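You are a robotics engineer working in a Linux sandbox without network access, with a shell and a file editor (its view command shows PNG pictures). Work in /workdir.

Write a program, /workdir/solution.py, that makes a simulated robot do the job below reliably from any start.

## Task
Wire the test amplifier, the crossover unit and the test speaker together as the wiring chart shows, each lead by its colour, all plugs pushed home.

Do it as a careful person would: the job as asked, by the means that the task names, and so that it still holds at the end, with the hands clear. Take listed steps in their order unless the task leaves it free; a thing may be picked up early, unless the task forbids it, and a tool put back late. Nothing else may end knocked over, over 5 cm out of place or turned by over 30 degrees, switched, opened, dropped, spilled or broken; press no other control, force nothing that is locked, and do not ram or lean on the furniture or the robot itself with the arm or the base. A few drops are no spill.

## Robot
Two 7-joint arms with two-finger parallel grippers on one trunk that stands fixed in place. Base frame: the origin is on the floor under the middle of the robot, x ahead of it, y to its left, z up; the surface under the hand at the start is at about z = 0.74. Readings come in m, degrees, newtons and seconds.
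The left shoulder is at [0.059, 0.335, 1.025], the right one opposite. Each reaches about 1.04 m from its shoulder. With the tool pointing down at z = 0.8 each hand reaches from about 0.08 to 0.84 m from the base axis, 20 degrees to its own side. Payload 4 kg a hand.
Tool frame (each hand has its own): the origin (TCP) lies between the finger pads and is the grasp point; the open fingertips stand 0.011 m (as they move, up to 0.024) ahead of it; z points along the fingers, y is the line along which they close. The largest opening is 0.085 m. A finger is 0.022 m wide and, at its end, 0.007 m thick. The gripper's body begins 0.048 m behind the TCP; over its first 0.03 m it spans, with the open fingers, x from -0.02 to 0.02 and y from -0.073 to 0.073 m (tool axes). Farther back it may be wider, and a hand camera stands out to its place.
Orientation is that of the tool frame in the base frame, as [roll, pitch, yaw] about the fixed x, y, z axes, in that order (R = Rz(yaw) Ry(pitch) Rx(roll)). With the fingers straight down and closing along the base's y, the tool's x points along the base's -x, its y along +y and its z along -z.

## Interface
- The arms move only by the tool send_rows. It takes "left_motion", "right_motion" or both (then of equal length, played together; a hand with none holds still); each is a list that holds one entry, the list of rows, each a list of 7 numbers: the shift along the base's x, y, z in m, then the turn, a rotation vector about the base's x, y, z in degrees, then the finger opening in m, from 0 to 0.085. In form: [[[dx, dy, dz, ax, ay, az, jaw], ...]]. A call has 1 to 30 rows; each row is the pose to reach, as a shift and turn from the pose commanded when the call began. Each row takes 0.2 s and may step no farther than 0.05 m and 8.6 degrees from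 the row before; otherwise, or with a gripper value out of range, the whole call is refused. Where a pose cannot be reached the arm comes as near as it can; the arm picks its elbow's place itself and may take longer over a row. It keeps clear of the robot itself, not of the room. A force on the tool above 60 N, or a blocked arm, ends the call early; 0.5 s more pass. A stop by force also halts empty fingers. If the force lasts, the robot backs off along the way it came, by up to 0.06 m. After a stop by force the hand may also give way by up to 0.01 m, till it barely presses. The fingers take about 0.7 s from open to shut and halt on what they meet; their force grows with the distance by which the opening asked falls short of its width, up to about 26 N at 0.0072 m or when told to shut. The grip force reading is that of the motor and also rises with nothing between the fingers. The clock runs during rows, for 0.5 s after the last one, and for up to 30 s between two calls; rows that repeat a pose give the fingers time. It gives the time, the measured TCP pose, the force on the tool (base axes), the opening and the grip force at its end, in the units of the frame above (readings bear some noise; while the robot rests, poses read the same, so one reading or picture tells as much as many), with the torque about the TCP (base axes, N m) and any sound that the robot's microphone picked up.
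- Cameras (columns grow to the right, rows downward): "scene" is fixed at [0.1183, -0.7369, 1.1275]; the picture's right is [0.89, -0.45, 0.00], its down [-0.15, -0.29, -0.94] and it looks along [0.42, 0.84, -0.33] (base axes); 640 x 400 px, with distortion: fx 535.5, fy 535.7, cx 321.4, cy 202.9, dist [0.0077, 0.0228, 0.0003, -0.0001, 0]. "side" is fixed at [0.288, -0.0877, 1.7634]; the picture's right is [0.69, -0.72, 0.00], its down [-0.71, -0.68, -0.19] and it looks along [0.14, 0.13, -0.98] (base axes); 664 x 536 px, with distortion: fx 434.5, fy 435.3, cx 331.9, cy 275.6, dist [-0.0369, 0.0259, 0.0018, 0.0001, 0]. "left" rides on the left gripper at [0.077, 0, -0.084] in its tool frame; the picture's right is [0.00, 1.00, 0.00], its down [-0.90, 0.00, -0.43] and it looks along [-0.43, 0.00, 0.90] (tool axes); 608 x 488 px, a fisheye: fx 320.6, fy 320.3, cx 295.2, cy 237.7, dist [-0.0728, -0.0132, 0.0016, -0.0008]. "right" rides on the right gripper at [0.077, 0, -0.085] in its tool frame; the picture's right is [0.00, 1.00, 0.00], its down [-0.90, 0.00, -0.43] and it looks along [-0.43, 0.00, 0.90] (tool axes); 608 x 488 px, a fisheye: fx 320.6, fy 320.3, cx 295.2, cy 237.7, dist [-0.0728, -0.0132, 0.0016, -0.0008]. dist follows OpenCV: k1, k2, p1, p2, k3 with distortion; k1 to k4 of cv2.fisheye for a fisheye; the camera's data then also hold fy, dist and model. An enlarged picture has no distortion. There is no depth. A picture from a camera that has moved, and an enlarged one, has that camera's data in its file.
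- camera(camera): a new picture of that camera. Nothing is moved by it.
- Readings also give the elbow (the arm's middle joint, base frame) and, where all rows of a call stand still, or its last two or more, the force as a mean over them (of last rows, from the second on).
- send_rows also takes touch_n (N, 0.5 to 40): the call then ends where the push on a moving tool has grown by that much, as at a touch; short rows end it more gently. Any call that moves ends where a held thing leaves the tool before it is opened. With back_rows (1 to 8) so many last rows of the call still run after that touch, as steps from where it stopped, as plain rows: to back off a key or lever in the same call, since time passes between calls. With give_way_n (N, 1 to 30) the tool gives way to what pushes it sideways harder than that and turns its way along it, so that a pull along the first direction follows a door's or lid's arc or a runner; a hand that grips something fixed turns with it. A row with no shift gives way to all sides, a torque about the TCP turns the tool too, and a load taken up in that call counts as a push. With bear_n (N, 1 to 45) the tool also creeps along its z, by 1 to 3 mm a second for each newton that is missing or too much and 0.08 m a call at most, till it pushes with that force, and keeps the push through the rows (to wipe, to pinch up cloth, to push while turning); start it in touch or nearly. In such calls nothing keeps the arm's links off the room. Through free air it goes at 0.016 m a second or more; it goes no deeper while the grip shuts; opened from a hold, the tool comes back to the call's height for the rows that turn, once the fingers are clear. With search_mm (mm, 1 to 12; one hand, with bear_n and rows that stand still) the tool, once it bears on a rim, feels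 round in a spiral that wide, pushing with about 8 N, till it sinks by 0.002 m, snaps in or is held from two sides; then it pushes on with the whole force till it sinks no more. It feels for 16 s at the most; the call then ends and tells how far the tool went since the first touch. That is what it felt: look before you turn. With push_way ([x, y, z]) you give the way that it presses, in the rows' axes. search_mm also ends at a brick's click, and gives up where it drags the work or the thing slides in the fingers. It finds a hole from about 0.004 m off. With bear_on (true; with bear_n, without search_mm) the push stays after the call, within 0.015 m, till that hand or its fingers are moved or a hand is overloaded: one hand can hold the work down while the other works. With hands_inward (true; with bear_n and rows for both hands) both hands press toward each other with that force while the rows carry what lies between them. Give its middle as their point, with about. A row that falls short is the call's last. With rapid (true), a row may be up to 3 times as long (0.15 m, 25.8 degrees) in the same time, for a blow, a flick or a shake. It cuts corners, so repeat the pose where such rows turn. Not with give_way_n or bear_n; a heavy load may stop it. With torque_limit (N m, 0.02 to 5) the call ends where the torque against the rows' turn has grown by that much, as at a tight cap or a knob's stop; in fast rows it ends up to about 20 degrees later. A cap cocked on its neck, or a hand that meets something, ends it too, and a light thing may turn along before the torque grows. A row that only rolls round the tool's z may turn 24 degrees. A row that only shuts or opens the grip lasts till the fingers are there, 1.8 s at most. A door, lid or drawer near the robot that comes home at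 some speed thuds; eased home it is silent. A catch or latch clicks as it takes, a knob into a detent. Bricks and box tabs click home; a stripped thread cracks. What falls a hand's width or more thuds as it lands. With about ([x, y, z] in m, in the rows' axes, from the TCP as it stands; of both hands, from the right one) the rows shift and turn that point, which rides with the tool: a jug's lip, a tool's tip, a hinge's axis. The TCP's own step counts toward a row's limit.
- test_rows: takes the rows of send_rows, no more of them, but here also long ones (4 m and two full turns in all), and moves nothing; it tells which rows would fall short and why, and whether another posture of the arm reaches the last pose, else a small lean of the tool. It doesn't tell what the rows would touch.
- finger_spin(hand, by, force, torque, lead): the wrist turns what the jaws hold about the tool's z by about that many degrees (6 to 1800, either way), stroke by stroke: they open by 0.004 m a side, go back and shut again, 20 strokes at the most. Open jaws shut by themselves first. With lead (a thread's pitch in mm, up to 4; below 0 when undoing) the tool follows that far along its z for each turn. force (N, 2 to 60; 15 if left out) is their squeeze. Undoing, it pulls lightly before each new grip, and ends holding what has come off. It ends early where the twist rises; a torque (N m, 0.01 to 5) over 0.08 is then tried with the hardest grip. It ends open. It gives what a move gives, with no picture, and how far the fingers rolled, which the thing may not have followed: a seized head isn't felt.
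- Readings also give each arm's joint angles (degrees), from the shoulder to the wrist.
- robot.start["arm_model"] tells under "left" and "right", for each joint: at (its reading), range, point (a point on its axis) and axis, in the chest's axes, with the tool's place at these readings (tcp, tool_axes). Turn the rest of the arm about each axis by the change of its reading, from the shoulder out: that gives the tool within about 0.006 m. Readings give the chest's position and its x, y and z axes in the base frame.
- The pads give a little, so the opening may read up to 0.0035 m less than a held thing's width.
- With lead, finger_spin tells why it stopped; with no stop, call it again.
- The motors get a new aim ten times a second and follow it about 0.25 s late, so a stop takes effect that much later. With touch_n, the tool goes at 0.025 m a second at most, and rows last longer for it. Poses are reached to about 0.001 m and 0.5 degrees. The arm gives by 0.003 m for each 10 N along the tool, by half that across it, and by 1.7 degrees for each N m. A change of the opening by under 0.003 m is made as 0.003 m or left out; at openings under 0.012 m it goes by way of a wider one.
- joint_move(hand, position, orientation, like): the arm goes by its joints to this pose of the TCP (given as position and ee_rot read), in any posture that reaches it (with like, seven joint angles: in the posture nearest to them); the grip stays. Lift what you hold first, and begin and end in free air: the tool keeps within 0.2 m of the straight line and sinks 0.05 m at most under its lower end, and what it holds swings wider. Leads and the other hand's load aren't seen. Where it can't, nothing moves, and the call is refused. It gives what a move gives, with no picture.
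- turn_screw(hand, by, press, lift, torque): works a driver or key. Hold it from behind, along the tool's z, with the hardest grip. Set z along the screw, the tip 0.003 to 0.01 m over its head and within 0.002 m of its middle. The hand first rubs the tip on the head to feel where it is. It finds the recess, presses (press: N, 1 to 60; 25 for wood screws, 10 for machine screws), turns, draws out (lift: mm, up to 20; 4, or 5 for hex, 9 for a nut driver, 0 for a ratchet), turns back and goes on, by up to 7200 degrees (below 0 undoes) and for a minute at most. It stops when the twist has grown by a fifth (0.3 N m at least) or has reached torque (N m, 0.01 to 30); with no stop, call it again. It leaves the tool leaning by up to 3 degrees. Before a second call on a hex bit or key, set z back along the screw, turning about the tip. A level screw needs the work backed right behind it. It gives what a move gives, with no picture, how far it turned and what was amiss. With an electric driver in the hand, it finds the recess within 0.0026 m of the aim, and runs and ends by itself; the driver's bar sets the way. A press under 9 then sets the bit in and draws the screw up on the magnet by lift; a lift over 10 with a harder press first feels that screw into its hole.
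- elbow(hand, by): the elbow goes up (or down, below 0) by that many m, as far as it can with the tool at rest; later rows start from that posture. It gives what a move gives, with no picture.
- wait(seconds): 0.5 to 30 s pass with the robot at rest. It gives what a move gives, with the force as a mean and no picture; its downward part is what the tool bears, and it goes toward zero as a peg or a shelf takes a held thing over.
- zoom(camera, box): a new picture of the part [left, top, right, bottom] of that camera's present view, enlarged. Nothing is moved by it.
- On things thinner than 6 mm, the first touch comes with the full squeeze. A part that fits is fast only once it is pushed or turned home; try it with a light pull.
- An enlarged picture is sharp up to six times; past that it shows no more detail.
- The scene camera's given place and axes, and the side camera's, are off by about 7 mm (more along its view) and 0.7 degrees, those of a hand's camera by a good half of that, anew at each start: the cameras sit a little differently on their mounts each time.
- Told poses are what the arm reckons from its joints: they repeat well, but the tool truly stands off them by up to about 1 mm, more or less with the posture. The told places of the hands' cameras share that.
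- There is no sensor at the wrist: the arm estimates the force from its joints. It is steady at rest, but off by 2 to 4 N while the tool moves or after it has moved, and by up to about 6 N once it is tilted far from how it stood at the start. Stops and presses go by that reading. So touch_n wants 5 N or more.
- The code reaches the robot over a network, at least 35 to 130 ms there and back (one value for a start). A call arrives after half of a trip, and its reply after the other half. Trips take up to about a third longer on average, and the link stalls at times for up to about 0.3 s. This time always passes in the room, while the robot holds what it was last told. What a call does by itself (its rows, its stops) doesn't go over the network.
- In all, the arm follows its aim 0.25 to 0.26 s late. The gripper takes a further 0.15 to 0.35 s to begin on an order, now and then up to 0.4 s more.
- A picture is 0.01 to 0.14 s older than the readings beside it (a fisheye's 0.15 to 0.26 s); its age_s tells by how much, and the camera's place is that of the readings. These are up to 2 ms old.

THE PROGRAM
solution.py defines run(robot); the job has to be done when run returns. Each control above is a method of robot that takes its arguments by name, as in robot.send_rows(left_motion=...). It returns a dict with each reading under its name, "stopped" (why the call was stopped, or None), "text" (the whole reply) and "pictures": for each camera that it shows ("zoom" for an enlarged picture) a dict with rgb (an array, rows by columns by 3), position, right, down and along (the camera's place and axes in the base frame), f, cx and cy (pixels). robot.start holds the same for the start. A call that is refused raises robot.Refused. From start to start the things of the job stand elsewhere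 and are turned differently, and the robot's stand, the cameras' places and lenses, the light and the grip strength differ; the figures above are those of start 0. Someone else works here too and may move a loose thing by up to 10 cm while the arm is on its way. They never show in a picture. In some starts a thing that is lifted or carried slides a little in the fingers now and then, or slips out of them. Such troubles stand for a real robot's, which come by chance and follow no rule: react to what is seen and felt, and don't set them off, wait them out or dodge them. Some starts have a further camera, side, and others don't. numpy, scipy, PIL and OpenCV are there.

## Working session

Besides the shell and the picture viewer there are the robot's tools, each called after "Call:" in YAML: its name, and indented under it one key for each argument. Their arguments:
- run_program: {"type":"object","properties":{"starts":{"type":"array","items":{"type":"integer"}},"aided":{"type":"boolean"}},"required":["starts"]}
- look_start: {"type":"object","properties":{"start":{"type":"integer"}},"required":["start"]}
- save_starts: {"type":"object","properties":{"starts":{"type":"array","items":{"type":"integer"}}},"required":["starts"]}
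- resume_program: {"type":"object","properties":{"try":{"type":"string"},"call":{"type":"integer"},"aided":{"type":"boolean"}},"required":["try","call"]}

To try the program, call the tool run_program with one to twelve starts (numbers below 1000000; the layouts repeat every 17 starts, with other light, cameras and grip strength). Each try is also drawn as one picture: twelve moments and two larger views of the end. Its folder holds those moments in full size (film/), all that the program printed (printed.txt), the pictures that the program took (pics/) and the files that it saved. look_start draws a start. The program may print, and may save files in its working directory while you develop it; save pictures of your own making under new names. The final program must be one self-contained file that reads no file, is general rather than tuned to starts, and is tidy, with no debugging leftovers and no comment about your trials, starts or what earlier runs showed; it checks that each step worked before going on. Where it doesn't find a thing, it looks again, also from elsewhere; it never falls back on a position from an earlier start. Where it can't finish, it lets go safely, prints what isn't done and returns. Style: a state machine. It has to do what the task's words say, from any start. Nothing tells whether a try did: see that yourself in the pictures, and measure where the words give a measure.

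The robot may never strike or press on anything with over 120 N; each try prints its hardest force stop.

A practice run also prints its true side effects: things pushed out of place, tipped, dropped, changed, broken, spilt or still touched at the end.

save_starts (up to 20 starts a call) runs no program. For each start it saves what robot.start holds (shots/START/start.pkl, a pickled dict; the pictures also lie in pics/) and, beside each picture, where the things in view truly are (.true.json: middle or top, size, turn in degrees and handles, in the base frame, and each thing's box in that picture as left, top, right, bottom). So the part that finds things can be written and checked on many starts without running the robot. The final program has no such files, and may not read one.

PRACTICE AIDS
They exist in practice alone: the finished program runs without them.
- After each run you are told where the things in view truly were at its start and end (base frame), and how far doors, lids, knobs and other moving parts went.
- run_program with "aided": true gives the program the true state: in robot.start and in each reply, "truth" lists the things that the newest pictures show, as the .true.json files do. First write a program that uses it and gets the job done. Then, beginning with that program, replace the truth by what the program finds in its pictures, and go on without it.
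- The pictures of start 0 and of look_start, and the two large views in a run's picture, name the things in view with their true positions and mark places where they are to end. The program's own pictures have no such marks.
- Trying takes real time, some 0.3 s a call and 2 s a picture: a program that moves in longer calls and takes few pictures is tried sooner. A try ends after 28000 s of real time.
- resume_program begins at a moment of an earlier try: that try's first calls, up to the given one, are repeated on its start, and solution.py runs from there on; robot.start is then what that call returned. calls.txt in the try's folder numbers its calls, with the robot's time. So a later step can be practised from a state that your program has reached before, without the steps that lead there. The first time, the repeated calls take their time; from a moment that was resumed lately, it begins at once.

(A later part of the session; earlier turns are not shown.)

```bash
cd /workdir && cat src/p4_hand.py src/p5_plan.py
```

```text
# ---------------------------------------------------------------------------------------------------
# The hands
# ---------------------------------------------------------------------------------------------------

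TILT = 15.0             # keeps the knuckles off the panels
LOOK_DOWN = -15.0       # the tilt at which the camera sees straight down past the fingers
FINGER_TIP = 0.0243     # ahead of the tool point, with the fingers nearly shut
OPEN_FINGER_TIP = 0.011
FINGER_WIDTH, FINGER_THICKNESS = 0.022, 0.0075
OPEN = 0.085
WRIST = 0.3095          # behind the tool point
POSTURE = [-10.0, 22.0, -35.0, 82.0, 14.0, 81.0, 155.0]     # elbow up, and the wrist free to turn outward


@dataclass(frozen=True, eq=False)
class Pose:
    position: np.ndarray
    tilt: float
    yaw: float
    opening: float = OPEN

    @property
    def axes(self):
        return tool_axes(self.tilt, self.yaw)

    def shifted(self, by):
        return replace(self, position=self.position + by)

    def towards(self, other, share):
        return Pose(self.position + share * (other.position - self.position), self.tilt + share * (other.tilt - self.tilt),
                    self.yaw + share * (other.yaw - self.yaw), other.opening)

    def blocks(self):
        """The gripper and its camera as convex blocks."""
        tip = FINGER_TIP + (OPEN_FINGER_TIP - FINGER_TIP) * (self.opening / OPEN) ** 3
        gap = max(self.opening / 2, PLUG_RADIUS)
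        blocks = [block((-0.02, 0.02), (-0.04, 0.04), (-0.048, -0.08)),
                  block((-0.04, 0.04), (-0.045, 0.045), (-0.075, -0.14))]
        for flip in np.array([[1, -1, 1], [1, 1, 1]]):
            blocks += [flip * block((-0.011, 0.011), (gap, gap + FINGER_THICKNESS), (tip - 0.038, tip)),
                       flip * np.vstack([block((-0.008, 0.008), (gap, gap + 0.013), (tip - 0.008,)),
                                         block((-0.0135, 0.0135), (gap, gap + 0.016), (tip - 0.038,))]),
                       flip * np.vstack([block((-0.0135, 0.0135), (gap, gap + 0.016), (tip - 0.036,)),
                                         block((-0.0195, 0.0195), (gap, gap + 0.036), (tip - 0.05,)),
                                         block((-0.0195, 0.0195), (0.0, 0.064 + 0.2 * gap), (-0.062, -0.085))])]
        blocks.append(block((0.058, 0.104), (-0.02, 0.02), (-0.074, -0.12)))
        return [self.position + corners @ self.axes.T for corners in blocks]


class Hand:
    """One arm: its last readings, the pose that it was told to take (aim) and its camera."""

    def __init__(self, robot, side):
        self.robot, self.side, self.outward = robot, side, 1 if side == "left" else -1
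        self.aim = Pose(np.zeros(3), 0.0, 0.0)
        self.read(robot.start)
        self.take_measured_aim()
        self.lens = robot.start["pictures"][side]
        self.mount = np.zeros(6)
        told = View(self.lens)
        self.camera_place, self.camera_axes = self.axes.T @ (told.origin - self.position), self.axes.T @ told.axes
        self.shoulder = np.add(robot.start["chest position"], robot.start["arm_model"][side]["point"][1])

    def read(self, reply):
        self.position = np.array(reply[self.side + "_position"], float)
        self.axes = Rotation.from_euler("xyz", reply[self.side + "_ee_rot"], degrees=True).as_matrix()
        self.force = np.array(reply[self.side + "_contact_force"], float)
        self.width = reply[self.side + "_gripper_width"]
        self.sounds = " ".join(re.findall(r"heard:(.*)", reply.get("text", "")))

    def take_measured_aim(self):
        yaw = self.aim.yaw + wrap(yaw_of(self.axes[:, 1]) - 90 - self.aim.yaw)
        tilt = np.degrees(np.arctan2(self.axes[:, 2] @ heading(yaw), -self.axes[2, 2]))
        self.aim, self.aim_axes = Pose(self.position, tilt, yaw, self.aim.opening), self.axes

    def off_aim(self):
        angle = np.degrees(Rotation.from_matrix(self.axes @ self.aim_axes.T).magnitude())
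        give = np.linalg.norm(self.force) * np.array([0.0006, 0.2])
        return np.linalg.norm(self.position - self.aim.position) > 0.003 + give[0] or angle > 2 + give[1]

    def rest_pose(self, outward=0.3):
        return Pose(np.array([0.44, self.outward * outward, 1.02]), 0.0, 0.0)

    def take_posture(self, pose):
        """Go there by the joints, so that the arm can turn the hand the way that `strain` expects."""
        orientation = Rotation.from_matrix(pose.axes).as_euler("xyz", degrees=True)
        try:
            self.read(self.robot.joint_move(hand=self.side, position=pose.position.tolist(),
                                            orientation=orientation.tolist(), like=POSTURE))
        except self.robot.Refused as refusal:
            print(f"The {self.side} arm keeps its posture: {refusal}")
        self.aim = replace(self.aim, yaw=0.0)
        self.take_measured_aim()

    def strain(self, pose):
        """How far a pose lies outside the arm's easy range; zero inside it."""
        arm = pose.position - WRIST * pose.axes[:, 2] - self.shoulder
        length, least_yaw = np.linalg.norm(arm), 0.6 * self.outward * yaw_of(arm) - 30
        return 10 * max(0.0, length - 0.705, 0.27 - length) + max(0.0, least_yaw - self.outward * pose.yaw) / 100

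    def facing(self, yaw):
        """The same heading, as the wrist gets there most easily."""
        return self.outward * wrap(self.outward * yaw - 40) + self.outward * 40

    def can_follow(self, *path):
        rows = self.rows(self.poses_along(path, step=0.3, turn_step=45))
        text = self.robot.test_rows(**{self.side + "_motion": [rows]})["text"]
        if "fall short" in text: dbg("  unreachable", self.side, path[0].position.round(3), round(path[0].yaw), text)  # dev
        return "fall short" not in text

    def poses_along(self, path, step, turn_step=5.5):
        poses, last = [], self.aim
        for pose in path:
            count = int(np.ceil(max(np.linalg.norm(pose.position - last.position) / step,
                                    np.hypot(pose.tilt - last.tilt, pose.yaw - last.yaw) / turn_step, 1)))
            poses += [last.towards(pose, (k + 1) / count) for k in range(count)]
            last = pose
        return poses

    def rows(self, poses):
        """The poses as rows; a lean that the hand has taken on is undone over the first of them."""
        lean = Rotation.from_matrix(self.aim.axes.T @ self.aim_axes).as_rotvec(degrees=True)
        rows = []
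        for k, pose in enumerate(poses):
            axes = pose.axes @ turn(lean * max(0.0, 1 - 2.5 * (k + 1) / (np.linalg.norm(lean) + 1e-9)))
            rotation = Rotation.from_matrix(axes @ self.aim_axes.T).as_rotvec(degrees=True)
            rows.append([float(v) for v in (*(pose.position - self.aim.position), *rotation, pose.opening)])
        return rows

    def go(self, *path, **options):
        return drive({self: path}, **options)

    def look(self):
        return View(self.robot.camera(camera=self.side)["pictures"][self.side], self.mount)

    def zoom(self, points):
        """An enlarged picture that holds these points."""
        right, down, along = (self.axes @ self.camera_axes).T
        now = {"position": self.position + self.axes @ self.camera_place, "right": right, "down": down, "along": along}
        pixels = View({**self.lens, **now}, self.mount).project(points)
        size = np.array(self.lens["rgb"].shape[1::-1])
        side = int(np.clip(np.ptp(pixels, axis=0).max(), size[0] / 6, size.min() - 2))
        corner = np.clip((pixels.min(0) + pixels.max(0) - side) / 2, 0, size - 1 - side).astype(int)
        reply = self.robot.zoom(camera=self.side, box=[int(v) for v in (*corner, *(corner + side))])
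        return View(reply["pictures"]["zoom"], self.mount)

    def pose_with_camera_at(self, place, tilt, yaw=0.0):
        return Pose(place - tool_axes(tilt, yaw) @ self.camera_place, tilt, yaw)

    def pose_looking_from(self, place, tilt=LOOK_DOWN):
        """The pose with the camera there, as near to that tilt as the arm allows."""
        return min((self.pose_with_camera_at(place, tilt + more) for more in (0, 5, 10, 15)), key=self.strain)


def drive(paths, step=0.04, hold=0, pressing=False, **options):
    """Move the hands along their paths of poses together; True if they got to the end.

    Unless a hand is `pressing` on something, it has to arrive where it was sent.
    """
    poses = {hand: hand.poses_along(path, step) for hand, path in paths.items()}
    length = max(map(len, poses.values())) + hold
    poses = {hand: own + own[-1:] * (length - len(own)) for hand, own in poses.items()}
    robot = next(iter(paths)).robot
    for first in range(0, length, 30):
        rows = {hand: hand.rows(own[first:first + 30]) for hand, own in poses.items()}
        reply = robot.send_rows(**{hand.side + "_motion": [own] for hand, own in rows.items()}, **options)
        for hand, own in poses.items():
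            hand.aim, hand.aim_axes = own[first:first + 30][-1], turn(rows[hand][-1][3:6]) @ hand.aim_axes
            hand.read(reply)
            dbg("   go", hand.side, hand.aim.position.round(4), round(hand.aim.tilt, 1), round(hand.aim.yaw, 1), hand.aim.opening, "err", ((hand.position - hand.aim.position) * 1e3).round(1), "F", hand.force, "w", hand.width, "t", reply["t"], reply["stopped"] or "", hand.sounds)  # dev
        astray = [hand for hand in paths if reply["stopped"]
                  or (first + 30 >= length and not pressing and hand.off_aim())]
        for hand in astray:
            hand.take_measured_aim()
        if astray:
            return False
    return True


def drive_both(poses):
    """Take the hands to these poses; where they get in each other's way, one after the other."""
    if not drive({hand: [pose] for hand, pose in poses.items()}, hold=2):
        for hand in sorted(poses, key=lambda h: h.outward * (h.position[1] - poses[h].position[1])):
            hand.go(poses[hand], hold=2)


# ---------------------------------------------------------------------------------------------------
# Planning
# ---------------------------------------------------------------------------------------------------

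COLOUR_OF = {socket: colour for colour, sockets in CHART.items() for socket in sockets}
GRIP_DEPTH = 0.0205     # of the plug's axis ahead of the tool point

LOW, HIGH = 0.0004, 0.0048      # of the fingertips over the bench; a high grip passes over cords that lie there

# Where along a plug to grip it, and how wide to open the fingers for that; each with its cost.
GRIP_OFFSETS = {-0.002: 0.0, -0.006: 0.4, 0.001: 0.6, -0.009: 1.0}
OPENINGS = {0.030: 0.0, 0.024: 0.3, 0.020: 1.0}
CORD_PINCH = 0.0022     # the opening that holds a cord lightly; a hard squeeze makes it cling to the pads


class Rig:
    """The three units and the plugs that are seated in them."""

    def __init__(self):
        self.units, self.seated = {}, set()

    def unit(self, socket):
        return self.units[socket[0]]

    def place(self, socket):
        return self.unit(socket).socket(socket[1])

    def plug_at_home(self, socket):
        box = self.unit(socket)
        plug = level_plug(COLOUR_OF[socket], self.place(socket) + (PIN_DEPTH - PLUG_TIP) * box.inward, box.yaw)
        return replace(plug, pin_shows=False)

    def open_sockets(self, colour):
        """From left to right."""
        return sorted((s for s in CHART[colour] if s not in self.seated), key=lambda s: -self.place(s)[1])

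    def seated_plugs(self, colour=None):
        return [self.plug_at_home(socket) for socket in self.seated if colour in (None, COLOUR_OF[socket])]

    def middle(self):
        return np.mean([box.middle for box in self.units.values()], axis=0)

    def front(self):
        return min(box.corners()[:, 0].min() for box in self.units.values())

    def blocks(self):
        return [box.corners() for box in self.units.values()] + [b for plug in self.seated_plugs() for b in plug.blocks()]

    def clearance(self, points):
        gaps = [box.distance(points).min() for box in self.units.values()]
        axes = [plug.centre + s * plug.along for plug in self.seated_plugs() for s in np.linspace(-0.03, 0.012, 8)]
        if axes:
            gaps.append(cKDTree(axes).query(points, distance_upper_bound=0.05)[0].min() - PLUG_RADIUS)
        return min(gaps)

    def hand_clearance(self, pose):
        """The least room round the hand as it comes down to this pose."""
        points = np.vstack([skin(corners) for corners in pose.blocks()])
        return min(self.clearance(points + height * UP) for height in (0.0, 0.015, 0.03))

    def room_to_grip(self, pose):
        """Whether the fingers can come down there and shut without meeting a unit or a seated plug."""
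        return all(self.hand_clearance(replace(pose, opening=opening)) > 0.002 for opening in (pose.opening, 0.0))


def cord_between(a, b):
    """Roughly where a lead runs with its plugs placed like this."""
    t = np.linspace(0, 1, 60)[:, None]
    for handle in np.arange(0.02, 0.3, 0.01):
        curve = ((1 - t) ** 3 * a.tail + 3 * t * (1 - t) ** 2 * (a.tail - handle * a.along)
                 + 3 * t ** 2 * (1 - t) * (b.tail - handle * b.along) + t ** 3 * b.tail)
        if np.linalg.norm(np.diff(curve, axis=0), axis=1).sum() > CORD_LENGTH:
            break
    return np.vstack([a.centre, curve, b.centre])


@dataclass(eq=False)
class LoosePlug:
    """A plug on the bench, its half of the cord, and the colours that lie on that."""
    plug: Plug
    cord: np.ndarray
    under: set


def hooking(rig, wired, plugs):
    """How far these plugs would have to be carried out of a wired cord's loop, with their own cord hooked under it."""
    ends = wired[[-1, 0], :2]
    loop = np.vstack([wired[:, :2], ends + [0.1, 0.0]]).astype(np.float32)
    total = 0.0
    for plug, socket in zip(sorted(plugs, key=lambda p: -p.centre[1]), rig.open_sockets(plugs[0].colour)):
        if not ends[:, 1].min() < rig.place(socket)[1] < ends[:, 1].max():
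            inside = cv2.pointPolygonTest(loop, plug.centre[:2].tolist(), True)
            total += np.clip(0.5 + inside / 0.04, 0, 1) * np.linalg.norm(rig.place(socket) - plug.centre)
    return total


def order_costs(rig, leads):
    """For each pair of loose leads, how much it hinders the second if the first is wired before it.

    A wired lead may come to lie over the other's plugs or round them; and on its way it drags along a lead that
    lies on it.
    """
    costs = {}
    for first, second in itertools.permutations(leads, 2):
        wired = cord_between(*(rig.plug_at_home(socket) for socket in CHART[first]))
        gaps = np.array([np.linalg.norm((wired - loose.plug.centre)[:, :2], axis=1) for loose in leads[second]])
        covers = np.exp(-(gaps / 0.03) ** 2)
        costs[first, second] = (0.08 * (covers.max(1).sum() + covers[:, [1, -2]].sum())
                                + hooking(rig, wired, [loose.plug for loose in leads[second]]))
        cords = [np.vstack([loose.cord for loose in leads[colour]]) for colour in (first, second)]
        if cKDTree(cords[0]).query(cords[1])[0].min() < 0.006:
            on_top = (any(first in loose.under for loose in leads[second])
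                      and not any(second in loose.under for loose in leads[first]))
            way = abs(wired[:, 1].mean() - cords[0][:, 1].mean())
            costs[first, second] += (1 if on_top else 4) * (way + 0.03)
            dbg("  touching", first, second, on_top, round(way, 3))  # dev
    return costs


def rank_moves(rig, found):
    """(cost, plug, socket, the lead's other plug if that is loose) for every loose plug.

    A lead that is begun is finished first; the others come in the order that hinders least. Of a lead's two
    plugs, the one whose way leads away from the other goes first: the cords are stiff, and in a narrow loop one
    plug would shove the other against the panels.
    """
    leads = {colour: loose for colour, loose in found.items() if len(loose) == 2}
    costs = order_costs(rig, leads)
    orders = {order: sum(costs[pair] for pair in itertools.combinations(order, 2))
              for order in itertools.permutations(leads)}
    dbg("  order", min(orders, key=orders.get), round(min(orders.values()), 3))  # dev
    moves = []
    for colour, loose in found.items():
        sockets, plugs = rig.open_sockets(colour), sorted((one.plug for one in loose), key=lambda p: -p.centre[1])
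        if colour in leads:
            waiting = min(cost for order, cost in orders.items() if order[0] == colour) - min(orders.values())
            away = [side * (rig.place(socket)[1] - plug.centre[1] - 0.2 * twin.along[1])
                    for side, socket, plug, twin in zip((1, -1), sockets, plugs, plugs[::-1])]
            moves += [(waiting + min(3 * (max(away) - a), 0.6), plug, socket, twin)
                      for a, plug, socket, twin in zip(away, plugs, sockets, plugs[::-1])]
        elif plugs:
            socket = min(sockets, key=lambda s: abs(rig.place(s)[1] - plugs[0].centre[1]))
            moves.append((-0.2 if len(sockets) == 1 else 0.7, plugs[0], socket, None))
    return moves


@dataclass(frozen=True)
class Hold:
    """A way of gripping a plug to push it home."""
    offset: float           # along the plug
    opening: float
    aside: float = 0.0
    floor: float = LOW

    def pose(self, plug, hand):
        tilt = (TILT if self.floor == LOW else TILT - 5) + pitch_of(plug.along)
        lowest = FINGER_TIP * np.cos(np.radians(tilt)) + FINGER_WIDTH / 2 * abs(np.sin(np.radians(tilt)))
        position = plug.points([self.offset, self.aside, 0]) - GRIP_DEPTH * tool_axes(tilt, plug.yaw)[:, 2]
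        position[2] = max(position[2], BENCH_Z + lowest + self.floor)
        return Pose(position, tilt, hand.facing(plug.yaw), self.opening)


@dataclass(frozen=True, eq=False)
class Tow:
    """Where to take hold of a lead, how far to shut the fingers, and the path that draws its plug into the open."""
    start: Pose
    shut_to: float
    path: list


class Surroundings:
    """What lies on the bench round a plug and its cord."""

    def __init__(self, bench, plug, rig, other_plugs):
        self.bench, self.plug, self.rig = bench, plug, rig
        self.cord = bench.follow_cord(plug)
        cells = bench.grid[..., :2]
        along, across = np.moveaxis((cells - plug.centre[:2]) @ turn([0, 0, plug.yaw])[:2, :2], -1, 0)
        own = self.outline(plug, 0.002) | (cKDTree(self.cord[:, :2]).query(cells, distance_upper_bound=0.01)[0] < 0.0052)
        layers = {colour: layer > (0.9 if colour == "black" else 0.5) for colour, layer in bench.colours.items()}
        taken = (bench.gold > 0.6) & ~own
        for colour, layer in layers.items():
            taken |= layer & ~(own & (colour in (plug.colour, "black", "yellow")))
        solid = cv2.morphologyEx(taken.astype(np.uint8), cv2.MORPH_OPEN, (ring_kernel(0, 0.005, bench.cell, 5) > 0).astype(np.uint8)) > 0
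        for other in other_plugs:
            solid |= self.outline(other, 0.0)
        self.things, self.solids = cells[taken | solid], cells[solid]
        foreign = np.any([layer for colour, layer in layers.items() if colour != plug.colour], axis=0)
        over = self.outline(plug, -0.002) & (along < PLUG_FRONT - 0.002) & foreign & (bench.colours[plug.colour] < 0.4)
        flanks = [along[layers[plug.colour] & ~own & ~solid & (np.abs(along) < 0.025) & (np.abs(side * across - 0.0105) < 0.0015)]
                  for side in (1, -1)]
        self.crossings = along[over] if over.sum() > 8 else np.zeros(0)
        if min(map(len, flanks)) > 5:
            self.crossings = np.append(self.crossings, np.linspace(flanks[0].mean(), flanks[1].mean(), 30))
        if len(self.crossings): dbg("  crossings", len(self.crossings), self.crossings.min().round(3), self.crossings.max().round(3))  # dev

    def outline(self, plug, margin):
        """The map's cells that a plug takes up."""
        along, across = np.moveaxis((self.bench.grid - plug.centre)[..., :2] @ turn([0, 0, plug.yaw])[:2, :2], -1, 0)
        stations = [PLUG_TAIL, PLUG_REAR - 0.003, PLUG_REAR, PLUG_FRONT + margin, PLUG_FRONT + margin + 0.001, PLUG_TIP + margin]
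        radii = np.array([0.0035, 0.005, PLUG_RADIUS, PLUG_RADIUS, 0.0025, 0.0025]) + margin
        return np.abs(across) < np.interp(along, stations, radii, left=0, right=0)

    @staticmethod
    def area(cells, centre, yaw, rear, front, half_width):
        """Square millimetres of these cells in a rectangle."""
        along, across = ((cells - centre[:2]) @ turn([0, 0, yaw])[:2, :2]).T
        return int(np.sum((along > rear) & (along < front) & (np.abs(across) < half_width)))

    def crowding(self, offset, centre, yaw, opening, floor):
        """Infinite where the fingers would come down on a plug; 10 or more where on a cord, or round one as well."""
        in_the_way = self.things if floor == LOW else self.solids
        under_fingers = centre, yaw, -0.009, 0.010, opening / 2 + 0.005
        if self.area(self.solids, *under_fingers) > 6:
            return np.inf
        cost = (self.area(in_the_way, centre, yaw, -0.014, 0.015, opening / 2 + 0.0105) / 20
                + self.area(in_the_way, centre, yaw, -0.025, 0.015, opening / 2 + 0.017) / 200)
        if self.area(in_the_way, *under_fingers) > 6 or np.sum(np.abs(self.crossings - offset) < 0.012) > 3:
            cost += 10
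        if floor == HIGH:
            between = self.area(self.things, centre, yaw, -0.014, 0.012, opening / 2 + 0.001)
            cost += (1.5 + between / (4 if len(self.crossings) else 30)
                     + self.area(self.things, centre, yaw, -0.014, 0.012, opening / 2 + 0.008) / 100)
        return cost

    def pin_covered(self):
        return self.area(self.things, self.plug.centre, self.plug.yaw, PLUG_FRONT - 0.003, PLUG_TIP + 0.003, 0.009) > 15

    def best_hold(self, hand):
        plug = self.plug
        holds = [(cost + extra + 200 * abs(aside) + self.crowding(offset, plug.points([offset, aside, 0]), plug.yaw, opening, floor),
                  Hold(offset, opening, aside, floor))
                 for offset, cost in GRIP_OFFSETS.items() for opening, extra in OPENINGS.items() for floor in (LOW, HIGH)
                 for aside in (0.0, opening / 2 - 0.009, 0.009 - opening / 2)]
        for cost, hold in sorted(holds, key=lambda h: h[0]):
            if cost < 7 and self.rig.room_to_grip(hold.pose(plug, hand)):
                dbg("  hold", hold, round(cost, 2))  # dev
                return hold
        return None

    def tows(self, hand, tried):
        """Ways to draw the plug out, by itself or by its cord; the best first, and unlike the tows already `tried`."""
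        plug, bench, cord = self.plug, self.bench, self.cord
        on_cord = bench.at(bench.colours[plug.colour], cord[None])[0] > 0.4
        places = [(plug.centre + s * plug.along, plug.along, s) for s in (-0.002, -0.01, 0.007, -0.018, 0.016, -0.025)]
        places += [(bench.view.on_plane(bench.view.project(cord[k]), (BENCH_Z + CORD_RADIUS) * UP, UP),
                    unit(cord[k - 2] - cord[k + 2]), PLUG_TAIL - 0.005 * k)
                   for k in range(3, 22) if on_cord[k - 2:k + 3].sum() > 3]
        grips = []
        for place, ahead, s in places:
            on_plug = s > PLUG_TAIL - 0.005
            again = sum(np.linalg.norm((place - tow.start.position)[:2]) < 0.012 for tow in tried)
            for opening, floor, askew, flip in itertools.product(OPENINGS, (LOW, HIGH) if on_plug else (LOW,),
                                                                 (0,) if s > -0.02 else (0, -25, 25), (0, 180)):
                start = Pose(np.append(place[:2], BENCH_Z + FINGER_TIP + floor), 0.0,
                             hand.facing(yaw_of(ahead) + askew + flip), opening)
                cost = (OPENINGS[opening] + 40 * abs(s) + (not on_plug) + abs(askew) / 20 + abs(start.yaw) / 200 + 4 * again
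                        + self.crowding(s, place, yaw_of(ahead) + askew, opening, floor))
                if cost < np.inf and hand.strain(start) < 0.2:
                    grips.append((cost, start, heading(yaw_of(ahead)), s, 0.0 if on_plug else CORD_PINCH))
        for cost, start, ahead, s, shut_to in sorted(grips, key=lambda g: g[0]):
            path = self.rig.room_to_grip(start) and self.tow_path(hand, replace(start, opening=shut_to), ahead, s, tried)
            if path:
                dbg("  tow", round(cost, 2), round(s, 3), start.position.round(3), round(start.yaw), start.opening, "to", path[-1].position.round(3), round(path[-1].yaw))  # dev
                yield Tow(start, shut_to, path)

    def tow_path(self, hand, start, ahead, offset, tried):
        """Slide the lead, then swing it about a point farther back on its cord; so it springs back least."""
        plug, rig, pivot, paths = self.plug, self.rig, start.position - 0.1 * ahead, []
        slides = [length * ahead for length in (0.0, -0.035, -0.06, -0.09, 0.035, 0.06)]
        slides += [length * heading(180) for length in (0.05, 0.08, 0.11)]
        for slide, swing in itertools.product(slides, range(-60, 61, 12)):
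            def moved(point, share=1.0):
                return pivot + turn([0, 0, share * swing]) @ (point + share * slide - pivot)

            slid, end = start.position + slide, moved(start.position)
            path = [replace(start, position=slid), replace(start, position=end, yaw=start.yaw + swing)]
            distance = np.linalg.norm(end - start.position)
            taut = any(np.linalg.norm(end - twin.tail) > CORD_LENGTH + offset - 0.04 for twin in rig.seated_plugs(plug.colour))
            if distance > 0.028 and not taut and hand.strain(path[-1]) < 0.2:
                cost = (600 * distance + self.area(self.solids, slid, yaw_of(end - slid), 0.0, np.linalg.norm(end - slid), 0.025)
                        + 150 * sum(np.linalg.norm(end - tow.path[-1].position) < 0.03 for tow in tried)
                        + np.mean([self.cramp(moved(plug.centre, share), plug.yaw + share * swing) for share in (0.7, 1.0)]))
                paths.append((cost, path))
        return next((path for _, path in sorted(paths, key=lambda p: p[0])[:15]
                     if min(map(rig.hand_clearance, path)) > 0.002), None)

    def cramp(self, centre, yaw):
        """How hard the plug would be to pick up if it lay there."""
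        before = self.rig.front() - centre[0]
        return (self.area(self.things, centre, yaw, -0.025, 0.035, 0.02) + self.area(self.solids, centre, yaw, -0.035, 0.045, 0.032)
                + 2 * max(0.0, abs(wrap(yaw)) - 50) + 8000 * max(0.0, 0.085 - before) + 3000 * max(0.0, before - 0.22))
```

```bash
cd /workdir && head -c 29000 src/p6_job.py
```

```text
# ---------------------------------------------------------------------------------------------------
# The job
# ---------------------------------------------------------------------------------------------------

CARRY_Z = SOCKET_Z + 0.03       # of a plug's axis: over the seated plugs
CLEAR_Z = 0.89                  # of the tool point: over the units
STANDOFF = 0.022                # from pin to panel, where one picture shows both the pin and the hole
OPEN_SPAN = 0.14                # between a lead's plugs, so that one can go forward without the other
SNAG_FORCE = 9.0                # newtons; a harder pull on a cord would move a unit
FIRM_PUSH = 32.0                # newtons; more than a plug needs
SAG = 0.0012                    # of the hand, as it pushes
MOST_SLIDE = 0.025              # of a unit, in one push
MOST_SETBACKS = 16              # for one socket

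# Where the hands look for the units: ahead, outward, height, tilt.
SEARCH_POSES = [(0.46, 0.20, 0.93, 25), (0.42, 0.28, 0.97, 20), (0.52, 0.15, 0.95, 22), (0.38, 0.18, 0.95, 25)]
# Where the cameras look for plugs: before the panels, outward from their middle.
OVERVIEWS = [(0.11, 0.17), (0.20, 0.15), (0.08, 0.28), (0.22, 0.30)]


class Job:
    """The state machine: each state does one step, checks it, and returns the next state."""

    def __init__(self, robot):
        self.hands = [Hand(robot, "left"), Hand(robot, "right")]
        self.rig = Rig()
        self.setbacks = dict.fromkeys(COLOUR_OF, 0)
        self.doubtful_looks = 0
        self.looks, self.loose, self.phantoms, self.bad_grips, self.bad_hands, self.tows = [], [], [], [], [], []
        self.assurance = dict.fromkeys(COLOUR_OF, 0.0)      # 1 for each snap, half for a firm push without one
        self.hand = self.socket = self.plug = self.twin = None
        self.around = self.hold = None
        self.held = self.hole = self.sight_line = None

    def run(self):
        state = self.get_ready
        while state:
            dbg("STATE", state.__name__, self.socket)  # dev
            state = state()

    def setback(self, what, state):
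        self.setbacks[self.socket] += 1
        print(f"{COLOUR_OF[self.socket].capitalize()} lead, {' '.join(self.socket)}: {what}.")
        dbg("  SETBACK", what)  # dev
        return state

    def wanted(self):
        return [s for s in COLOUR_OF if s not in self.rig.seated and self.setbacks[s] < MOST_SETBACKS]

    # -- finding things ---------------------------------------------------------------------------

    def get_ready(self):
        for hand in self.hands:
            hand.take_posture(hand.rest_pose())
        return self.survey

    def survey(self):
        """Find the three units by their rows of sockets."""
        for ahead, outward, height, tilt in SEARCH_POSES:
            self.looks = self.look_for_rings({hand: Pose(np.array([ahead, hand.outward * outward, height]), tilt, 0.0)
                                              for hand in self.hands})
            self.rig.units = match_units(np.vstack([view.on_plane(rings, SOCKET_Z * UP, UP) for _, view, rings in self.looks]))
            if len(self.rig.units) == len(PANELS):
                return self.calibrate
        print("The units were not found.")
        return self.finish

    def calibrate(self):
        """See the sockets from more sides, to learn how the cameras sit on the hands."""
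        middle, box = self.rig.middle(), self.rig.units["crossover"]
        for distance, tilt, yaw in ((0.22, 25, 30), (0.26, 6, 0)):
            poses = {}
            for hand in self.hands:
                way = box.yaw - hand.outward * yaw
                place = middle + hand.outward * 0.17 * box.left - distance * heading(way, tilt - 70)
                poses[hand] = hand.pose_with_camera_at(place, tilt, way)
            self.looks += self.look_for_rings(poses)
        for tolerance in (0.022, 0.008):
            sightings = [(hand, view.picture, label_rings(View(view.picture, hand.mount), rings, self.rig.units, tolerance))
                         for hand, view, rings in self.looks]
            self.rig.units = adjust(self.rig.units, sightings, self.hands)
        return self.choose

    def relocate(self):
        """A unit is not where it was: find it again by its empty sockets and its seated plugs."""
        box = self.rig.unit(self.socket)
        homes = {label: self.rig.plug_at_home((box.name, label)) for label in PANELS[box.name][2]}
        for before, aside in ((0.15, 0.0), (0.22, 0.06), (0.12, -0.06)):
            self.take_turn(list(homes.values()), box.middle + [-before, aside, 0.25], 10.0)
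            view = self.hand.look()
            rings = view.on_plane(find_rings(view), SOCKET_Z * UP, UP)
            level = BenchMap(view, box.middle, (0.15, 0.25), self.hand.aim.blocks()[:-1], seated=True)
            marks = {label: np.vstack([rings] + [plug.points([PLUG_TIP - PIN_DEPTH, 0, 0]) for plug in level.plugs(home.colour)
                                                 if abs(wrap(plug.yaw - box.yaw)) < 25 and (box.name, label) in self.rig.seated])
                     for label, home in homes.items()}
            found = relocated(box, marks)
            dbg("  relocate", box, found, {k: len(v) for k, v in marks.items()})  # dev
            if found:
                self.rig.units[box.name] = replace(found, middle=np.append(found.middle[:2], box.middle[2]))
                break
        return self.choose

    def look_for_rings(self, poses):
        drive_both(poses)
        views = {hand: hand.look() for hand in poses}
        return [(hand, view, find_rings(view)) for hand, view in views.items()]

    def hiding(self):
        return self.rig.blocks() + [corners for hand in self.hands for corners in hand.aim.blocks()[:-1]]

    def choose(self):
        """Look over the bench and pick the next plug."""
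        wanted = self.wanted()
        if not wanted:
            return self.verify
        before, outward = OVERVIEWS[self.doubtful_looks % len(OVERVIEWS)]
        places = {hand: self.rig.middle() + [-before, hand.outward * outward, 0.27] for hand in self.hands}
        drive_both({hand: hand.pose_looking_from(place) for hand, place in places.items()})
        maps = [BenchMap(hand.look(), place, (0.22, 0.33), self.hiding()) for hand, place in places.items()]
        found = {colour: self.find_loose(maps, colour) for colour in CHART if self.rig.open_sockets(colour)}
        self.loose = [one.plug for loose in found.values() for one in loose]
        moves = [(cost + 0.15 * max(0, self.setbacks[socket] - 2) + 3 * max(0.0, 0.8 - plug.quality), plug, socket, twin)
                 for cost, plug, socket, twin in rank_moves(self.rig, found) if socket in wanted]
        for cost, plug, socket, _ in moves: dbg("  move", round(cost, 3), plug.colour, plug.centre.round(3), round(plug.yaw), round(plug.quality, 2), socket)  # dev
        if moves:
            _, self.plug, self.socket, self.twin = min(moves, key=lambda move: move[0])
            if self.plug.quality > 0.75 - 0.1 * self.doubtful_looks:
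                return self.inspect
        self.doubtful_looks += 1
        if self.doubtful_looks % len(OVERVIEWS):
            return self.choose
        for self.socket in wanted:
            self.setbacks[self.socket] += 2
            self.setback("the plug is not found", None)
        return self.verify

    def find_loose(self, maps, colour):
        """The best seen plugs of a colour, as many as it has open sockets."""
        seen_in = {replace(plug, quality=plug.quality - 0.15 * sum(overlap(plug, p) for p in self.phantoms)): bench
                   for bench in maps for plug in bench.plugs(colour)}
        cords = {plug: seen_in[plug].follow_cord(plug) for plug in distinct(seen_in)[:len(self.rig.open_sockets(colour))]}
        return [LoosePlug(plug, cord, seen_in[plug].lying_on(cord, colour)) for plug, cord in cords.items()]

    def take_turn(self, plugs, place, tilt=LOOK_DOWN):
        """Choose the hand for these plugs and look down from `place` with it; the other one goes out of its way."""
        def effort(hand):
            return (sum(hand.strain(Hold(0.0, 0.0).pose(plug, hand)) - 0.1 * hand.outward * plug.centre[1] for plug in plugs)
                    + 0.1 * self.bad_hands.count(hand))

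        self.hand, idle = sorted(self.hands, key=effort)
        outward = max(0.3, 0.35 + max(idle.outward * plug.centre[1] for plug in plugs))
        drive_both({self.hand: self.hand.pose_looking_from(place, tilt), idle: idle.rest_pose(outward)})

    def inspect(self):
        """Look at the plug from straight above and see where the fingers can go."""
        plug, home = self.plug, self.rig.plug_at_home(self.socket)
        self.take_turn([plug, home], plug.centre - 0.01 * plug.along + 0.25 * UP)
        hand, middle = self.hand, plug.centre - 0.045 * plug.along
        view = hand.zoom(middle + block((-0.11, 0.11), (-0.11, 0.11), (0,)))
        bench = BenchMap(view, middle, (0.14, 0.14), self.hiding())
        sight = Sight(view, plug.colour)
        guesses = [plug] + [p for p in bench.plug_guesses(plug.colour) if np.linalg.norm(p.centre - plug.centre) < 0.02]
        seen = max((fit_plug(sight, guess, [0.003, 0.003, 0.001, 6, 1, 1]) for guess in guesses), key=lambda p: p.quality)
        dbg("  top", hand.side, seen.centre.round(4), round(seen.yaw, 1), round(pitch_of(seen.along), 1), round(seen.quality, 2))  # dev
        hidden = self.rig.clearance(plug.centre[None] + (SOCKET_Z - BENCH_Z - PLUG_RADIUS) * UP) < 0.025
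        if seen.quality < 0.45 and not hidden:
            self.phantoms.append(plug)
            return self.setback("the plug is not where it was seen", self.choose)
        self.plug = seen if seen.quality > 0.45 else plug
        others = [other for other in self.loose if other is not plug and not overlap(other, self.plug)]
        self.around = Surroundings(bench, self.plug, self.rig, others)
        dev_map(self.around)  # dev
        self.hold = self.around.best_hold(hand)
        if self.hold and seen.quality > 0.6 and all(np.linalg.norm((seen.centre - p)[:2]) > 0.004 for p in self.bad_grips):
            if hand.can_follow(*self.way_down(self.hold.pose(seen, hand)), self.hold.pose(home, hand)):
                return self.grasp
            self.bad_hands.append(hand)
        for tow in itertools.islice(self.around.tows(hand, self.tows), 4):
            if hand.can_follow(*self.way_down(tow.start), *tow.path):
                self.tows.append(tow)
                return self.setback("the plug has to be drawn into the open", self.draw_out)
        self.bad_hands.append(hand)
        return self.setback("there is no room for the fingers", self.choose)

    # -- handling a plug --------------------------------------------------------------------------

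    @staticmethod
    def way_down(pose):
        hover = pose.shifted(0.04 * UP)
        return hover.shifted(max(0.0, CLEAR_Z - hover.position[2]) * UP), hover, pose

    def go_over(self, pose):
        return self.hand.go(*self.way_down(pose)[:2], hold=2)

    def go_down(self, pose):
        """True unless the fingers meet something on the way that is higher than a cord on the bench."""
        hand = self.hand
        hand.go(pose.shifted(0.025 * UP))
        hand.go(pose, step=0.005, touch_n=7)
        highest = max(pose.position[2], BENCH_Z + FINGER_TIP + HIGH) + 0.002
        return np.linalg.norm((hand.position - pose.position)[:2]) < 0.0035 and hand.position[2] < highest

    def draw_out(self):
        """Take the lead where there is room and draw its plug into the open."""
        hand, tow = self.hand, self.tows[-1]
        if not self.go_over(tow.start) or not self.go_down(tow.start):
            return self.withdraw
        hand.go(replace(hand.aim, opening=tow.shut_to), pressing=True)
        if hand.width < (0.0065 if tow.shut_to else 0.0165):
            lift = 0.004 * UP
            path = [pose.shifted(lift) for pose in (hand.aim, *tow.path)]
            if not hand.go(*path, step=0.01, touch_n=7):
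                hand.go(hand.aim.towards(path[0], 0.2), step=0.01)
            hand.go(hand.aim.shifted(-lift), step=0.005, touch_n=7)
        return self.withdraw

    def grasp(self):
        """Check the plug's place from just above it, go down round it and shut the fingers."""
        hand = self.hand
        if not self.go_over(self.hold.pose(self.plug, self.hand)):
            self.bad_hands.append(hand)
            return self.setback("the hand did not get over the plug", self.withdraw)
        sight = Sight(hand.zoom(self.plug.points(block((-0.035, 0.045), (-0.02, 0.02), (0,)))), self.plug.colour)
        guess = level_plug(self.plug.colour, [*self.plug.centre[:2], BENCH_Z + PLUG_RADIUS], self.plug.yaw)
        flat = fit_plug(sight, guess, [0.002, 0.002, 0.0002, 3, 0.5, 15])
        propped = best_fit(sight, guess, [0.001, 0.001, 0.004, 2, 6, 15],
                           [[0, 0, height, 0, pitch, 0] for height in (0.002, 0.005) for pitch in (-7, 0, 7)])
        for plug in (flat, propped): dbg("  hover", ((guess.axes.T @ (plug.centre - guess.centre)) * 1e3).round(1), round(plug.yaw - guess.yaw, 1), round(pitch_of(plug.along), 1), round(plug.roll), round(plug.quality, 2))  # dev
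        raised = propped.centre[2] > guess.centre[2] + 0.001 and propped.quality > flat.quality + 0.03
        self.plug = plug = propped if raised else flat
        if plug.quality < 0.35:
            return self.setback("the plug has moved", self.withdraw)
        if self.close_on_plug():
            self.assurance[self.socket] = 0.0
            return self.carry
        self.bad_grips.append(plug.centre)
        return self.withdraw

    def close_on_plug(self):
        """Go down and grip; self.held is then the plug in the tool's frame."""
        hand = self.hand
        if not self.go_down(self.hold.pose(self.plug, self.hand)):
            return self.setback("the fingers met something", False)
        hand.go(replace(hand.aim, opening=0.0), pressing=True)
        if not self.gripping():
            return self.setback("the fingers did not close on the plug", False)
        held = self.plug.relative_to(hand.position, hand.axes)
        along, left = unit(held.along * [1, 0, 1]), np.array([0.0, 1.0, 0.0])
        self.held = replace(held, centre=held.centre * [1, 0, 1], axes=np.array([along, left, np.cross(along, left)]).T)
        return True

    def gripping(self):
        return 0.0105 < self.hand.width < 0.0165

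    def pose_for(self, tip, yaw):
        """The hand's pose that puts the held plug's tip there, level and pointing that way."""
        aim = self.hand.aim
        along = aim.axes @ self.held.along
        tilt, yaw = float(np.clip(aim.tilt - pitch_of(along), 7, 30)), yaw + wrap(aim.yaw - yaw_of(along))
        return Pose(tip - tool_axes(tilt, yaw) @ self.held.tip, tilt, yaw, 0.0)

    def held_tip(self):
        return self.hand.position + self.hand.axes @ self.held.tip

    def put_down(self):
        """Lay the held plug down again about where it lay before or, if its cord holds it back, on the way there."""
        hand = self.hand
        tip = np.array([min(self.plug.tip[0], self.rig.front() - 0.06), self.plug.tip[1], BENCH_Z + PLUG_RADIUS])
        pose = self.pose_for(tip, np.clip(self.plug.yaw, -40, 40))
        back = min(0.0, self.rig.front() - 0.07 - self.held_tip()[0])
        raised = hand.aim.shifted(np.array([back, 0.0, max(0.0, CARRY_Z - self.held_tip()[2])]))
        hand.go(raised, step=0.02, touch_n=SNAG_FORCE)
        if not hand.go(pose.shifted((CARRY_Z - tip[2]) * UP), step=0.02, touch_n=5):
            hand.go(hand.aim.towards(raised, 0.3), step=0.02)
        hand.go(hand.aim.shifted((tip[2] + 0.001 - self.held_tip()[2]) * UP), step=0.005, touch_n=6)
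        return self.withdraw

    def put_down_and_relocate(self):
        self.put_down()
        self.let_go()
        return self.relocate

    def let_go(self):
        """Open the fingers a little and go straight up; give way to a cord that has caught on a finger."""
        hand = self.hand
        hand.go(replace(hand.aim, opening=max(hand.aim.opening, 0.024)), pressing=True)
        for _ in range(5):
            clear = hand.aim.shifted(0.03 * UP - 0.03 * np.tan(np.radians(hand.aim.tilt) / 2) * heading(hand.aim.yaw))
            if hand.go(clear, clear.shifted(max(0.0, CLEAR_Z - clear.position[2]) * UP), step=0.02, touch_n=7):
                break
            eased = hand.aim.shifted(0.02 * unit(hand.force * [1, 1, 0] + 1e-6))
            if self.rig.hand_clearance(eased) > 0.002:
                hand.go(eased, step=0.01, touch_n=SNAG_FORCE)
        self.held = None

    def withdraw(self):
        self.let_go()
        return self.choose

    def carry(self):
        """Lift the plug over the others and bring it before its socket."""
        hand, box, place = self.hand, self.rig.unit(self.socket), self.rig.place(self.socket)
        start = hand.aim.shifted(0.002 * UP)
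        slid_out = start.shifted(-0.035 * heading(self.plug.yaw))
        if self.around.pin_covered() and self.rig.hand_clearance(slid_out) > 0.002:
            start = slid_out
        tip = start.position + start.axes @ self.held.tip
        back = np.array([min(0.0, self.rig.front() - 0.04 - tip[0]), 0.0, 0.0])
        path = [start, start.shifted(back + 0.01 * UP), start.shifted(back + (CARRY_Z - tip[2]) * UP)]
        gate = place - 0.045 * box.inward + (CARRY_Z - SOCKET_Z) * UP
        if self.twin:
            side = np.sign(self.plug.centre[1] - self.twin.centre[1])
            wide = side * max(side * gate[1], side * self.twin.centre[1] + OPEN_SPAN)
            path += [self.pose_for(np.array([x, wide, CARRY_Z]), box.yaw)
                     for x in (tip[0] + back[0], min(gate[0], self.rig.front() - 0.04))]
        path += [self.pose_for(gate, box.yaw), self.pose_for(place - STANDOFF * box.inward, box.yaw)]
        arrived = hand.go(*path, step=0.02, hold=2, touch_n=SNAG_FORCE)
        if not self.gripping():
            return self.setback("the plug slipped out of the fingers", self.withdraw)
        if not arrived:
            self.bad_hands.append(hand)
            return self.setback("the hand did not get to the socket", self.put_down)
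        return self.take_aim

    def take_aim(self):
        """Measure the plug in the fingers and the hole in one picture, and square the plug up to the panel."""
        hand, box, place = self.hand, self.rig.unit(self.socket), self.rig.place(self.socket)
        for _ in range(4):
            expected = self.held.carried(hand.position, hand.axes)
            view = hand.zoom(np.vstack([expected.tail - 0.01 * UP, place + 0.014 * UP]))
            plug = self.measure_held(Sight(view, expected.colour), expected)
            if plug is None:
                return self.setback("the plug is not seen in the fingers", self.put_down)
            self.held = plug.relative_to(hand.position, hand.axes)
            hole, contrast = hole_centre(view, place, box.left, 0.005)
            dbg("  hole", ((hole - place) * 1e3).round(2), round(contrast, 2))  # dev
            pose = self.pose_for(place - STANDOFF * box.inward, box.yaw)
            if abs(pitch_of(pose.axes @ self.held.along)) > 5:
                return self.setback("the plug has turned in the fingers", self.put_down)
            if abs(pose.tilt - hand.aim.tilt) < 3 and np.linalg.norm(pose.position - hand.aim.position) < 0.005:
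                if contrast < 0.25:
                    return self.setback("the hole is not seen", self.put_down_and_relocate)
                self.sight_line = (hole - view.origin) / ((hole - view.origin) @ box.inward)
                self.hole = hole + 0.5 * (place[2] - hole[2]) / self.sight_line[2] * self.sight_line
                return self.enter
            hand.go(pose, step=0.01, hold=2)
            if not self.gripping():
                return self.setback("the plug slipped out of the fingers", self.withdraw)
        return self.setback("the plug does not keep still in the fingers", self.put_down)

    def measure_held(self, sight, expected):
        plug = fit_plug(sight, expected, [0.0015, 0.001, 0.0006, 2, 1, 10])
        dbg("  held", (expected.axes.T @ (plug.centre - expected.centre) * 1e3).round(2), round(plug.yaw - expected.yaw, 1), round(pitch_of(plug.along), 1), round(plug.roll), round(plug.quality, 2))  # dev
        if plug.quality < 0.7:
            slid = best_fit(sight, expected, [0.006, 0.001, 0.002, 2, 12, 10],
                            [[along, 0, 0, 0, pitch, 0] for along in np.arange(-0.009, 0.01, 0.003) for pitch in (0, -12, 12, -25, 25)])
            dbg("  slid", (expected.axes.T @ (slid.centre - expected.centre) * 1e3).round(2), round(slid.yaw - expected.yaw, 1), round(pitch_of(slid.along), 1), round(slid.roll), round(slid.quality, 2))  # dev
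            if slid.quality > plug.quality + 0.08:
                plug = slid
        return plug if plug.quality > 0.35 else None

    def depth(self):
        """Of the held plug's tip behind the panel."""
        return (self.held_tip() - self.hole) @ self.rig.unit(self.socket).inward

    def line_up(self):
        """Bring the pin just before the hole, making up for what the arm falls short by."""
        hand, box = self.hand, self.rig.unit(self.socket)
        tip = self.hole - 0.003 * box.inward
        hand.go(self.pose_for(tip, box.yaw), step=0.006, hold=1)
        for _ in range(2):
            miss = tip - self.held_tip()
            miss -= (miss @ box.inward) * box.inward
            dbg("  miss", (miss * 1e3).round(2))  # dev
            if np.linalg.norm(miss) < 0.0006:
                break
            hand.go(hand.aim.shifted(0.5 * miss), hold=1)

    def enter(self):
        """Put the pin into the hole. Where it lands on the rim, the touch tells how far off the panel really is."""
        hand, box = self.hand, self.rig.unit(self.socket)
        for attempt in range(4):
            self.line_up()
            if attempt < 2:
                hand.go(hand.aim.shifted(0.012 * box.inward), step=0.002, hold=1, pressing=True)
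            else:
                hand.go(hand.aim, hold=4, pressing=True, bear_n=10, search_mm=3 * (attempt - 1), push_way=box.inward.tolist())
                hand.go(self.pose_for(self.held_tip() + 0.004 * box.inward, box.yaw), step=0.002, hold=1, pressing=True)
            dbg("  depth", round(self.depth() * 1e3, 2))  # dev
            if not self.gripping():
                return self.setback("the plug slipped out of the fingers", self.release)
            if self.depth() > 0.004:
                return self.push
            self.hole = self.hole + self.sight_line * np.clip(self.depth(), -0.004, 0.003)
        hand.go(self.pose_for(self.hole - STANDOFF * box.inward, box.yaw), step=0.006, hold=2)
        return self.setback("the pin did not go in", self.put_down if self.setbacks[self.socket] % 2 else self.take_aim)

    def push(self):
        """Push the plug home; unless that goes just as it should, go and see."""
        return self.withdraw if self.push_home() else self.release

    def push_home(self):
        """True if the plug snaps in with its unit in place. A unit may slide back, as far as the batten behind it."""
        hand, box = self.hand, self.rig.unit(self.socket)
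        relief = SAG * UP
        for beyond in np.arange(0.008, 0.05, 0.005):
            advance = PIN_DEPTH + beyond - self.depth() - (hand.aim.position - hand.position) @ box.inward
            hand.go(hand.aim.shifted(advance * box.inward + relief), step=0.003, hold=1, pressing=True)
            snapped, firm = "snap" in hand.sounds, -hand.force @ box.inward > FIRM_PUSH
            dbg("  depth", round(self.depth() * 1e3, 2))  # dev
            if snapped or firm or not self.gripping() or self.depth() > PIN_DEPTH + MOST_SLIDE:
                break
            relief = 0.0001 * (hand.force - (hand.force @ box.inward) * box.inward)
        hand.go(replace(hand.aim, position=hand.position - 0.0003 * box.inward), step=0.006, pressing=True)
        dbg("  final", snapped, round(self.depth() * 1e3, 2), firm, ((self.held_tip() - self.hole) * 1e3).round(2), ((self.held_tip() - self.rig.place(self.socket)) * 1e3).round(2))  # dev
        slide = self.depth() - PIN_DEPTH - 0.002
        slid = slide > 0.002 and self.gripping()
        if slid:
            box.middle = box.middle + slide * box.inward
        if not (snapped or firm):
            return self.setback("the plug did not snap in", False)
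        self.assurance[self.socket] += 1.0 if snapped else 0.5
        self.rig.seated.add(self.socket)
        self.doubtful_looks, self.phantoms, self.bad_grips, self.bad_hands, self.tows = 0, [], [], [], []
        return snapped and not slid

    def release(self):
        """Let go of a plug that may or may not be home, and go and see."""
        self.rig.seated.add(self.socket)
        self.let_go()
        return self.verify

    # -- checking ---------------------------------------------------------------------------------

    def verify(self):
        """Look at every seated plug: it has to be there, and as far in as its neighbours."""
        for name in PANELS:
            sockets = [socket for socket in COLOUR_OF if socket[0] == name and socket in self.rig.seated]
            if not sockets:
                continue
            view, plugs = self.see_seated(sockets)
            box = self.rig.units[name]
            for self.socket in sockets:
                self.plug, assurance = plugs.get(self.socket), self.assurance[self.socket]
                if self.plug:
                    out = (self.rig.plug_at_home(self.socket).centre - self.plug.centre) @ box.inward
                    dbg("  verify", self.socket, round(out * 1e3, 1), round(self.plug.quality, 2), assurance)  # dev
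                    if assurance >= 1 and out < 0.0015 + 0.0007 * assurance:
                        continue
                empty = not self.plug and hole_centre(view, self.rig.place(self.socket), box.left, 0.002)[1] > 0.3
                if empty or self.setbacks[self.socket] >= MOST_SETBACKS:
                    self.rig.seated.remove(self.socket)
                    self.setback("the plug is not in the socket", None)
                elif self.plug:
                    return self.setback("the plug needs another push", self.reseat)
                else:
                    return self.setback("neither the plug nor the socket is seen", self.relocate)
        return self.choose if self.wanted() else self.finish

    def see_seated(self, sockets):
        """Find the plugs in these sockets of one unit, and from the deepest of them where the unit now stands."""
        homes = [self.rig.plug_at_home(socket) for socket in sockets]
        self.take_turn(homes, np.mean([home.centre for home in homes], axis=0) + [-0.07, 0, 0.22], -3.0)
        view = self.hand.zoom(np.vstack([home.points(block((-0.05, 0.04), (-0.035, 0.035), (0,))) for home in homes]))
        box = self.rig.units[sockets[0][0]] = squared_up(view, self.rig.unit(sockets[0]))
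        plugs, shifts = {}, []
        for socket in sockets:
            home = self.rig.plug_at_home(socket)
            sight = Sight(view, home.colour)
            fits = [fit_plug(sight, home, [0.006, 0.002, 0.001, 2, 2, 1], [along, 0, 0, 0, 0, 0])
                    for along in np.arange(-0.012, 0.009, 0.004)]
            plug = max(fits, key=lambda fit: fit.quality - 10 * np.linalg.norm(fit.centre - home.centre))
            if plug.quality > 0.4:
                plugs[socket] = plug
            if plug.quality > 0.6 and self.assurance[socket] >= 1:
                shifts.append(home.axes.T @ (plug.centre - home.centre))
        if shifts:
            deeper, aside, _ = np.sort(shifts, axis=0).T
            dbg("  unit", box.name, round(box.yaw, 1), (deeper * 1e3).round(1), (aside * 1e3).round(1))  # dev
            box.middle = (box.middle + max(deeper[-2 if len(deeper) > 2 else -1], -0.004) * box.inward
                          + np.median(aside) * box.left)
        return view, plugs

    def reseat(self):
        """Grip a plug that may be only part way in, to push it home."""
        self.hold, self.hole = Hold(-0.005, 0.026), self.rig.place(self.socket)
        if self.go_over(self.hold.pose(self.plug, self.hand)) and self.close_on_plug():
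            self.push_home()
        return self.release

    def finish(self):
        """Raise both hands clear of the work and tell what is left."""
        drive_both({hand: hand.rest_pose() for hand in self.hands})
        for socket, colour in COLOUR_OF.items():
            if socket not in self.rig.seated:
                print(f"Not done: the {colour} plug is not home in {' '.join(socket)}.")
        if len(self.rig.seated) == len(COLOUR_OF):
            print("All ten plugs are home.")
        return None


def run(robot):
    Job(robot).run()
def dev_map(a
```

```bash
cd /workdir && tail -c +29001 src/p6_job.py
```

```text
, n=[0]):  # dev
    b = a.bench; im = b.view.sample(b.view.rgb, b.grid)[..., ::-1].copy(); im[~b.seen] //= 2  # dev
    k = np.round((a.things - b.corner) / b.cell).astype(int); im2 = im.copy(); im2[k[:, 1], k[:, 0]] = (255, 0, 255); k = np.round((a.solids - b.corner) / b.cell).astype(int); im2[k[:, 1], k[:, 0]] = (128, 0, 128)  # dev
    for p in np.round((np.vstack([a.cord, a.plug.tip, a.plug.centre])[:, :2] - b.corner) / b.cell).astype(int): cv2.circle(im2, (int(p[0]), int(p[1])), 1, (255, 255, 255), -1)  # dev
    n[0] += 1; cv2.imwrite("map%02d.png" % n[0], np.hstack([np.rot90(im[::-1]), np.rot90(im2[::-1])])); dbg("  map", n[0])  # dev
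```

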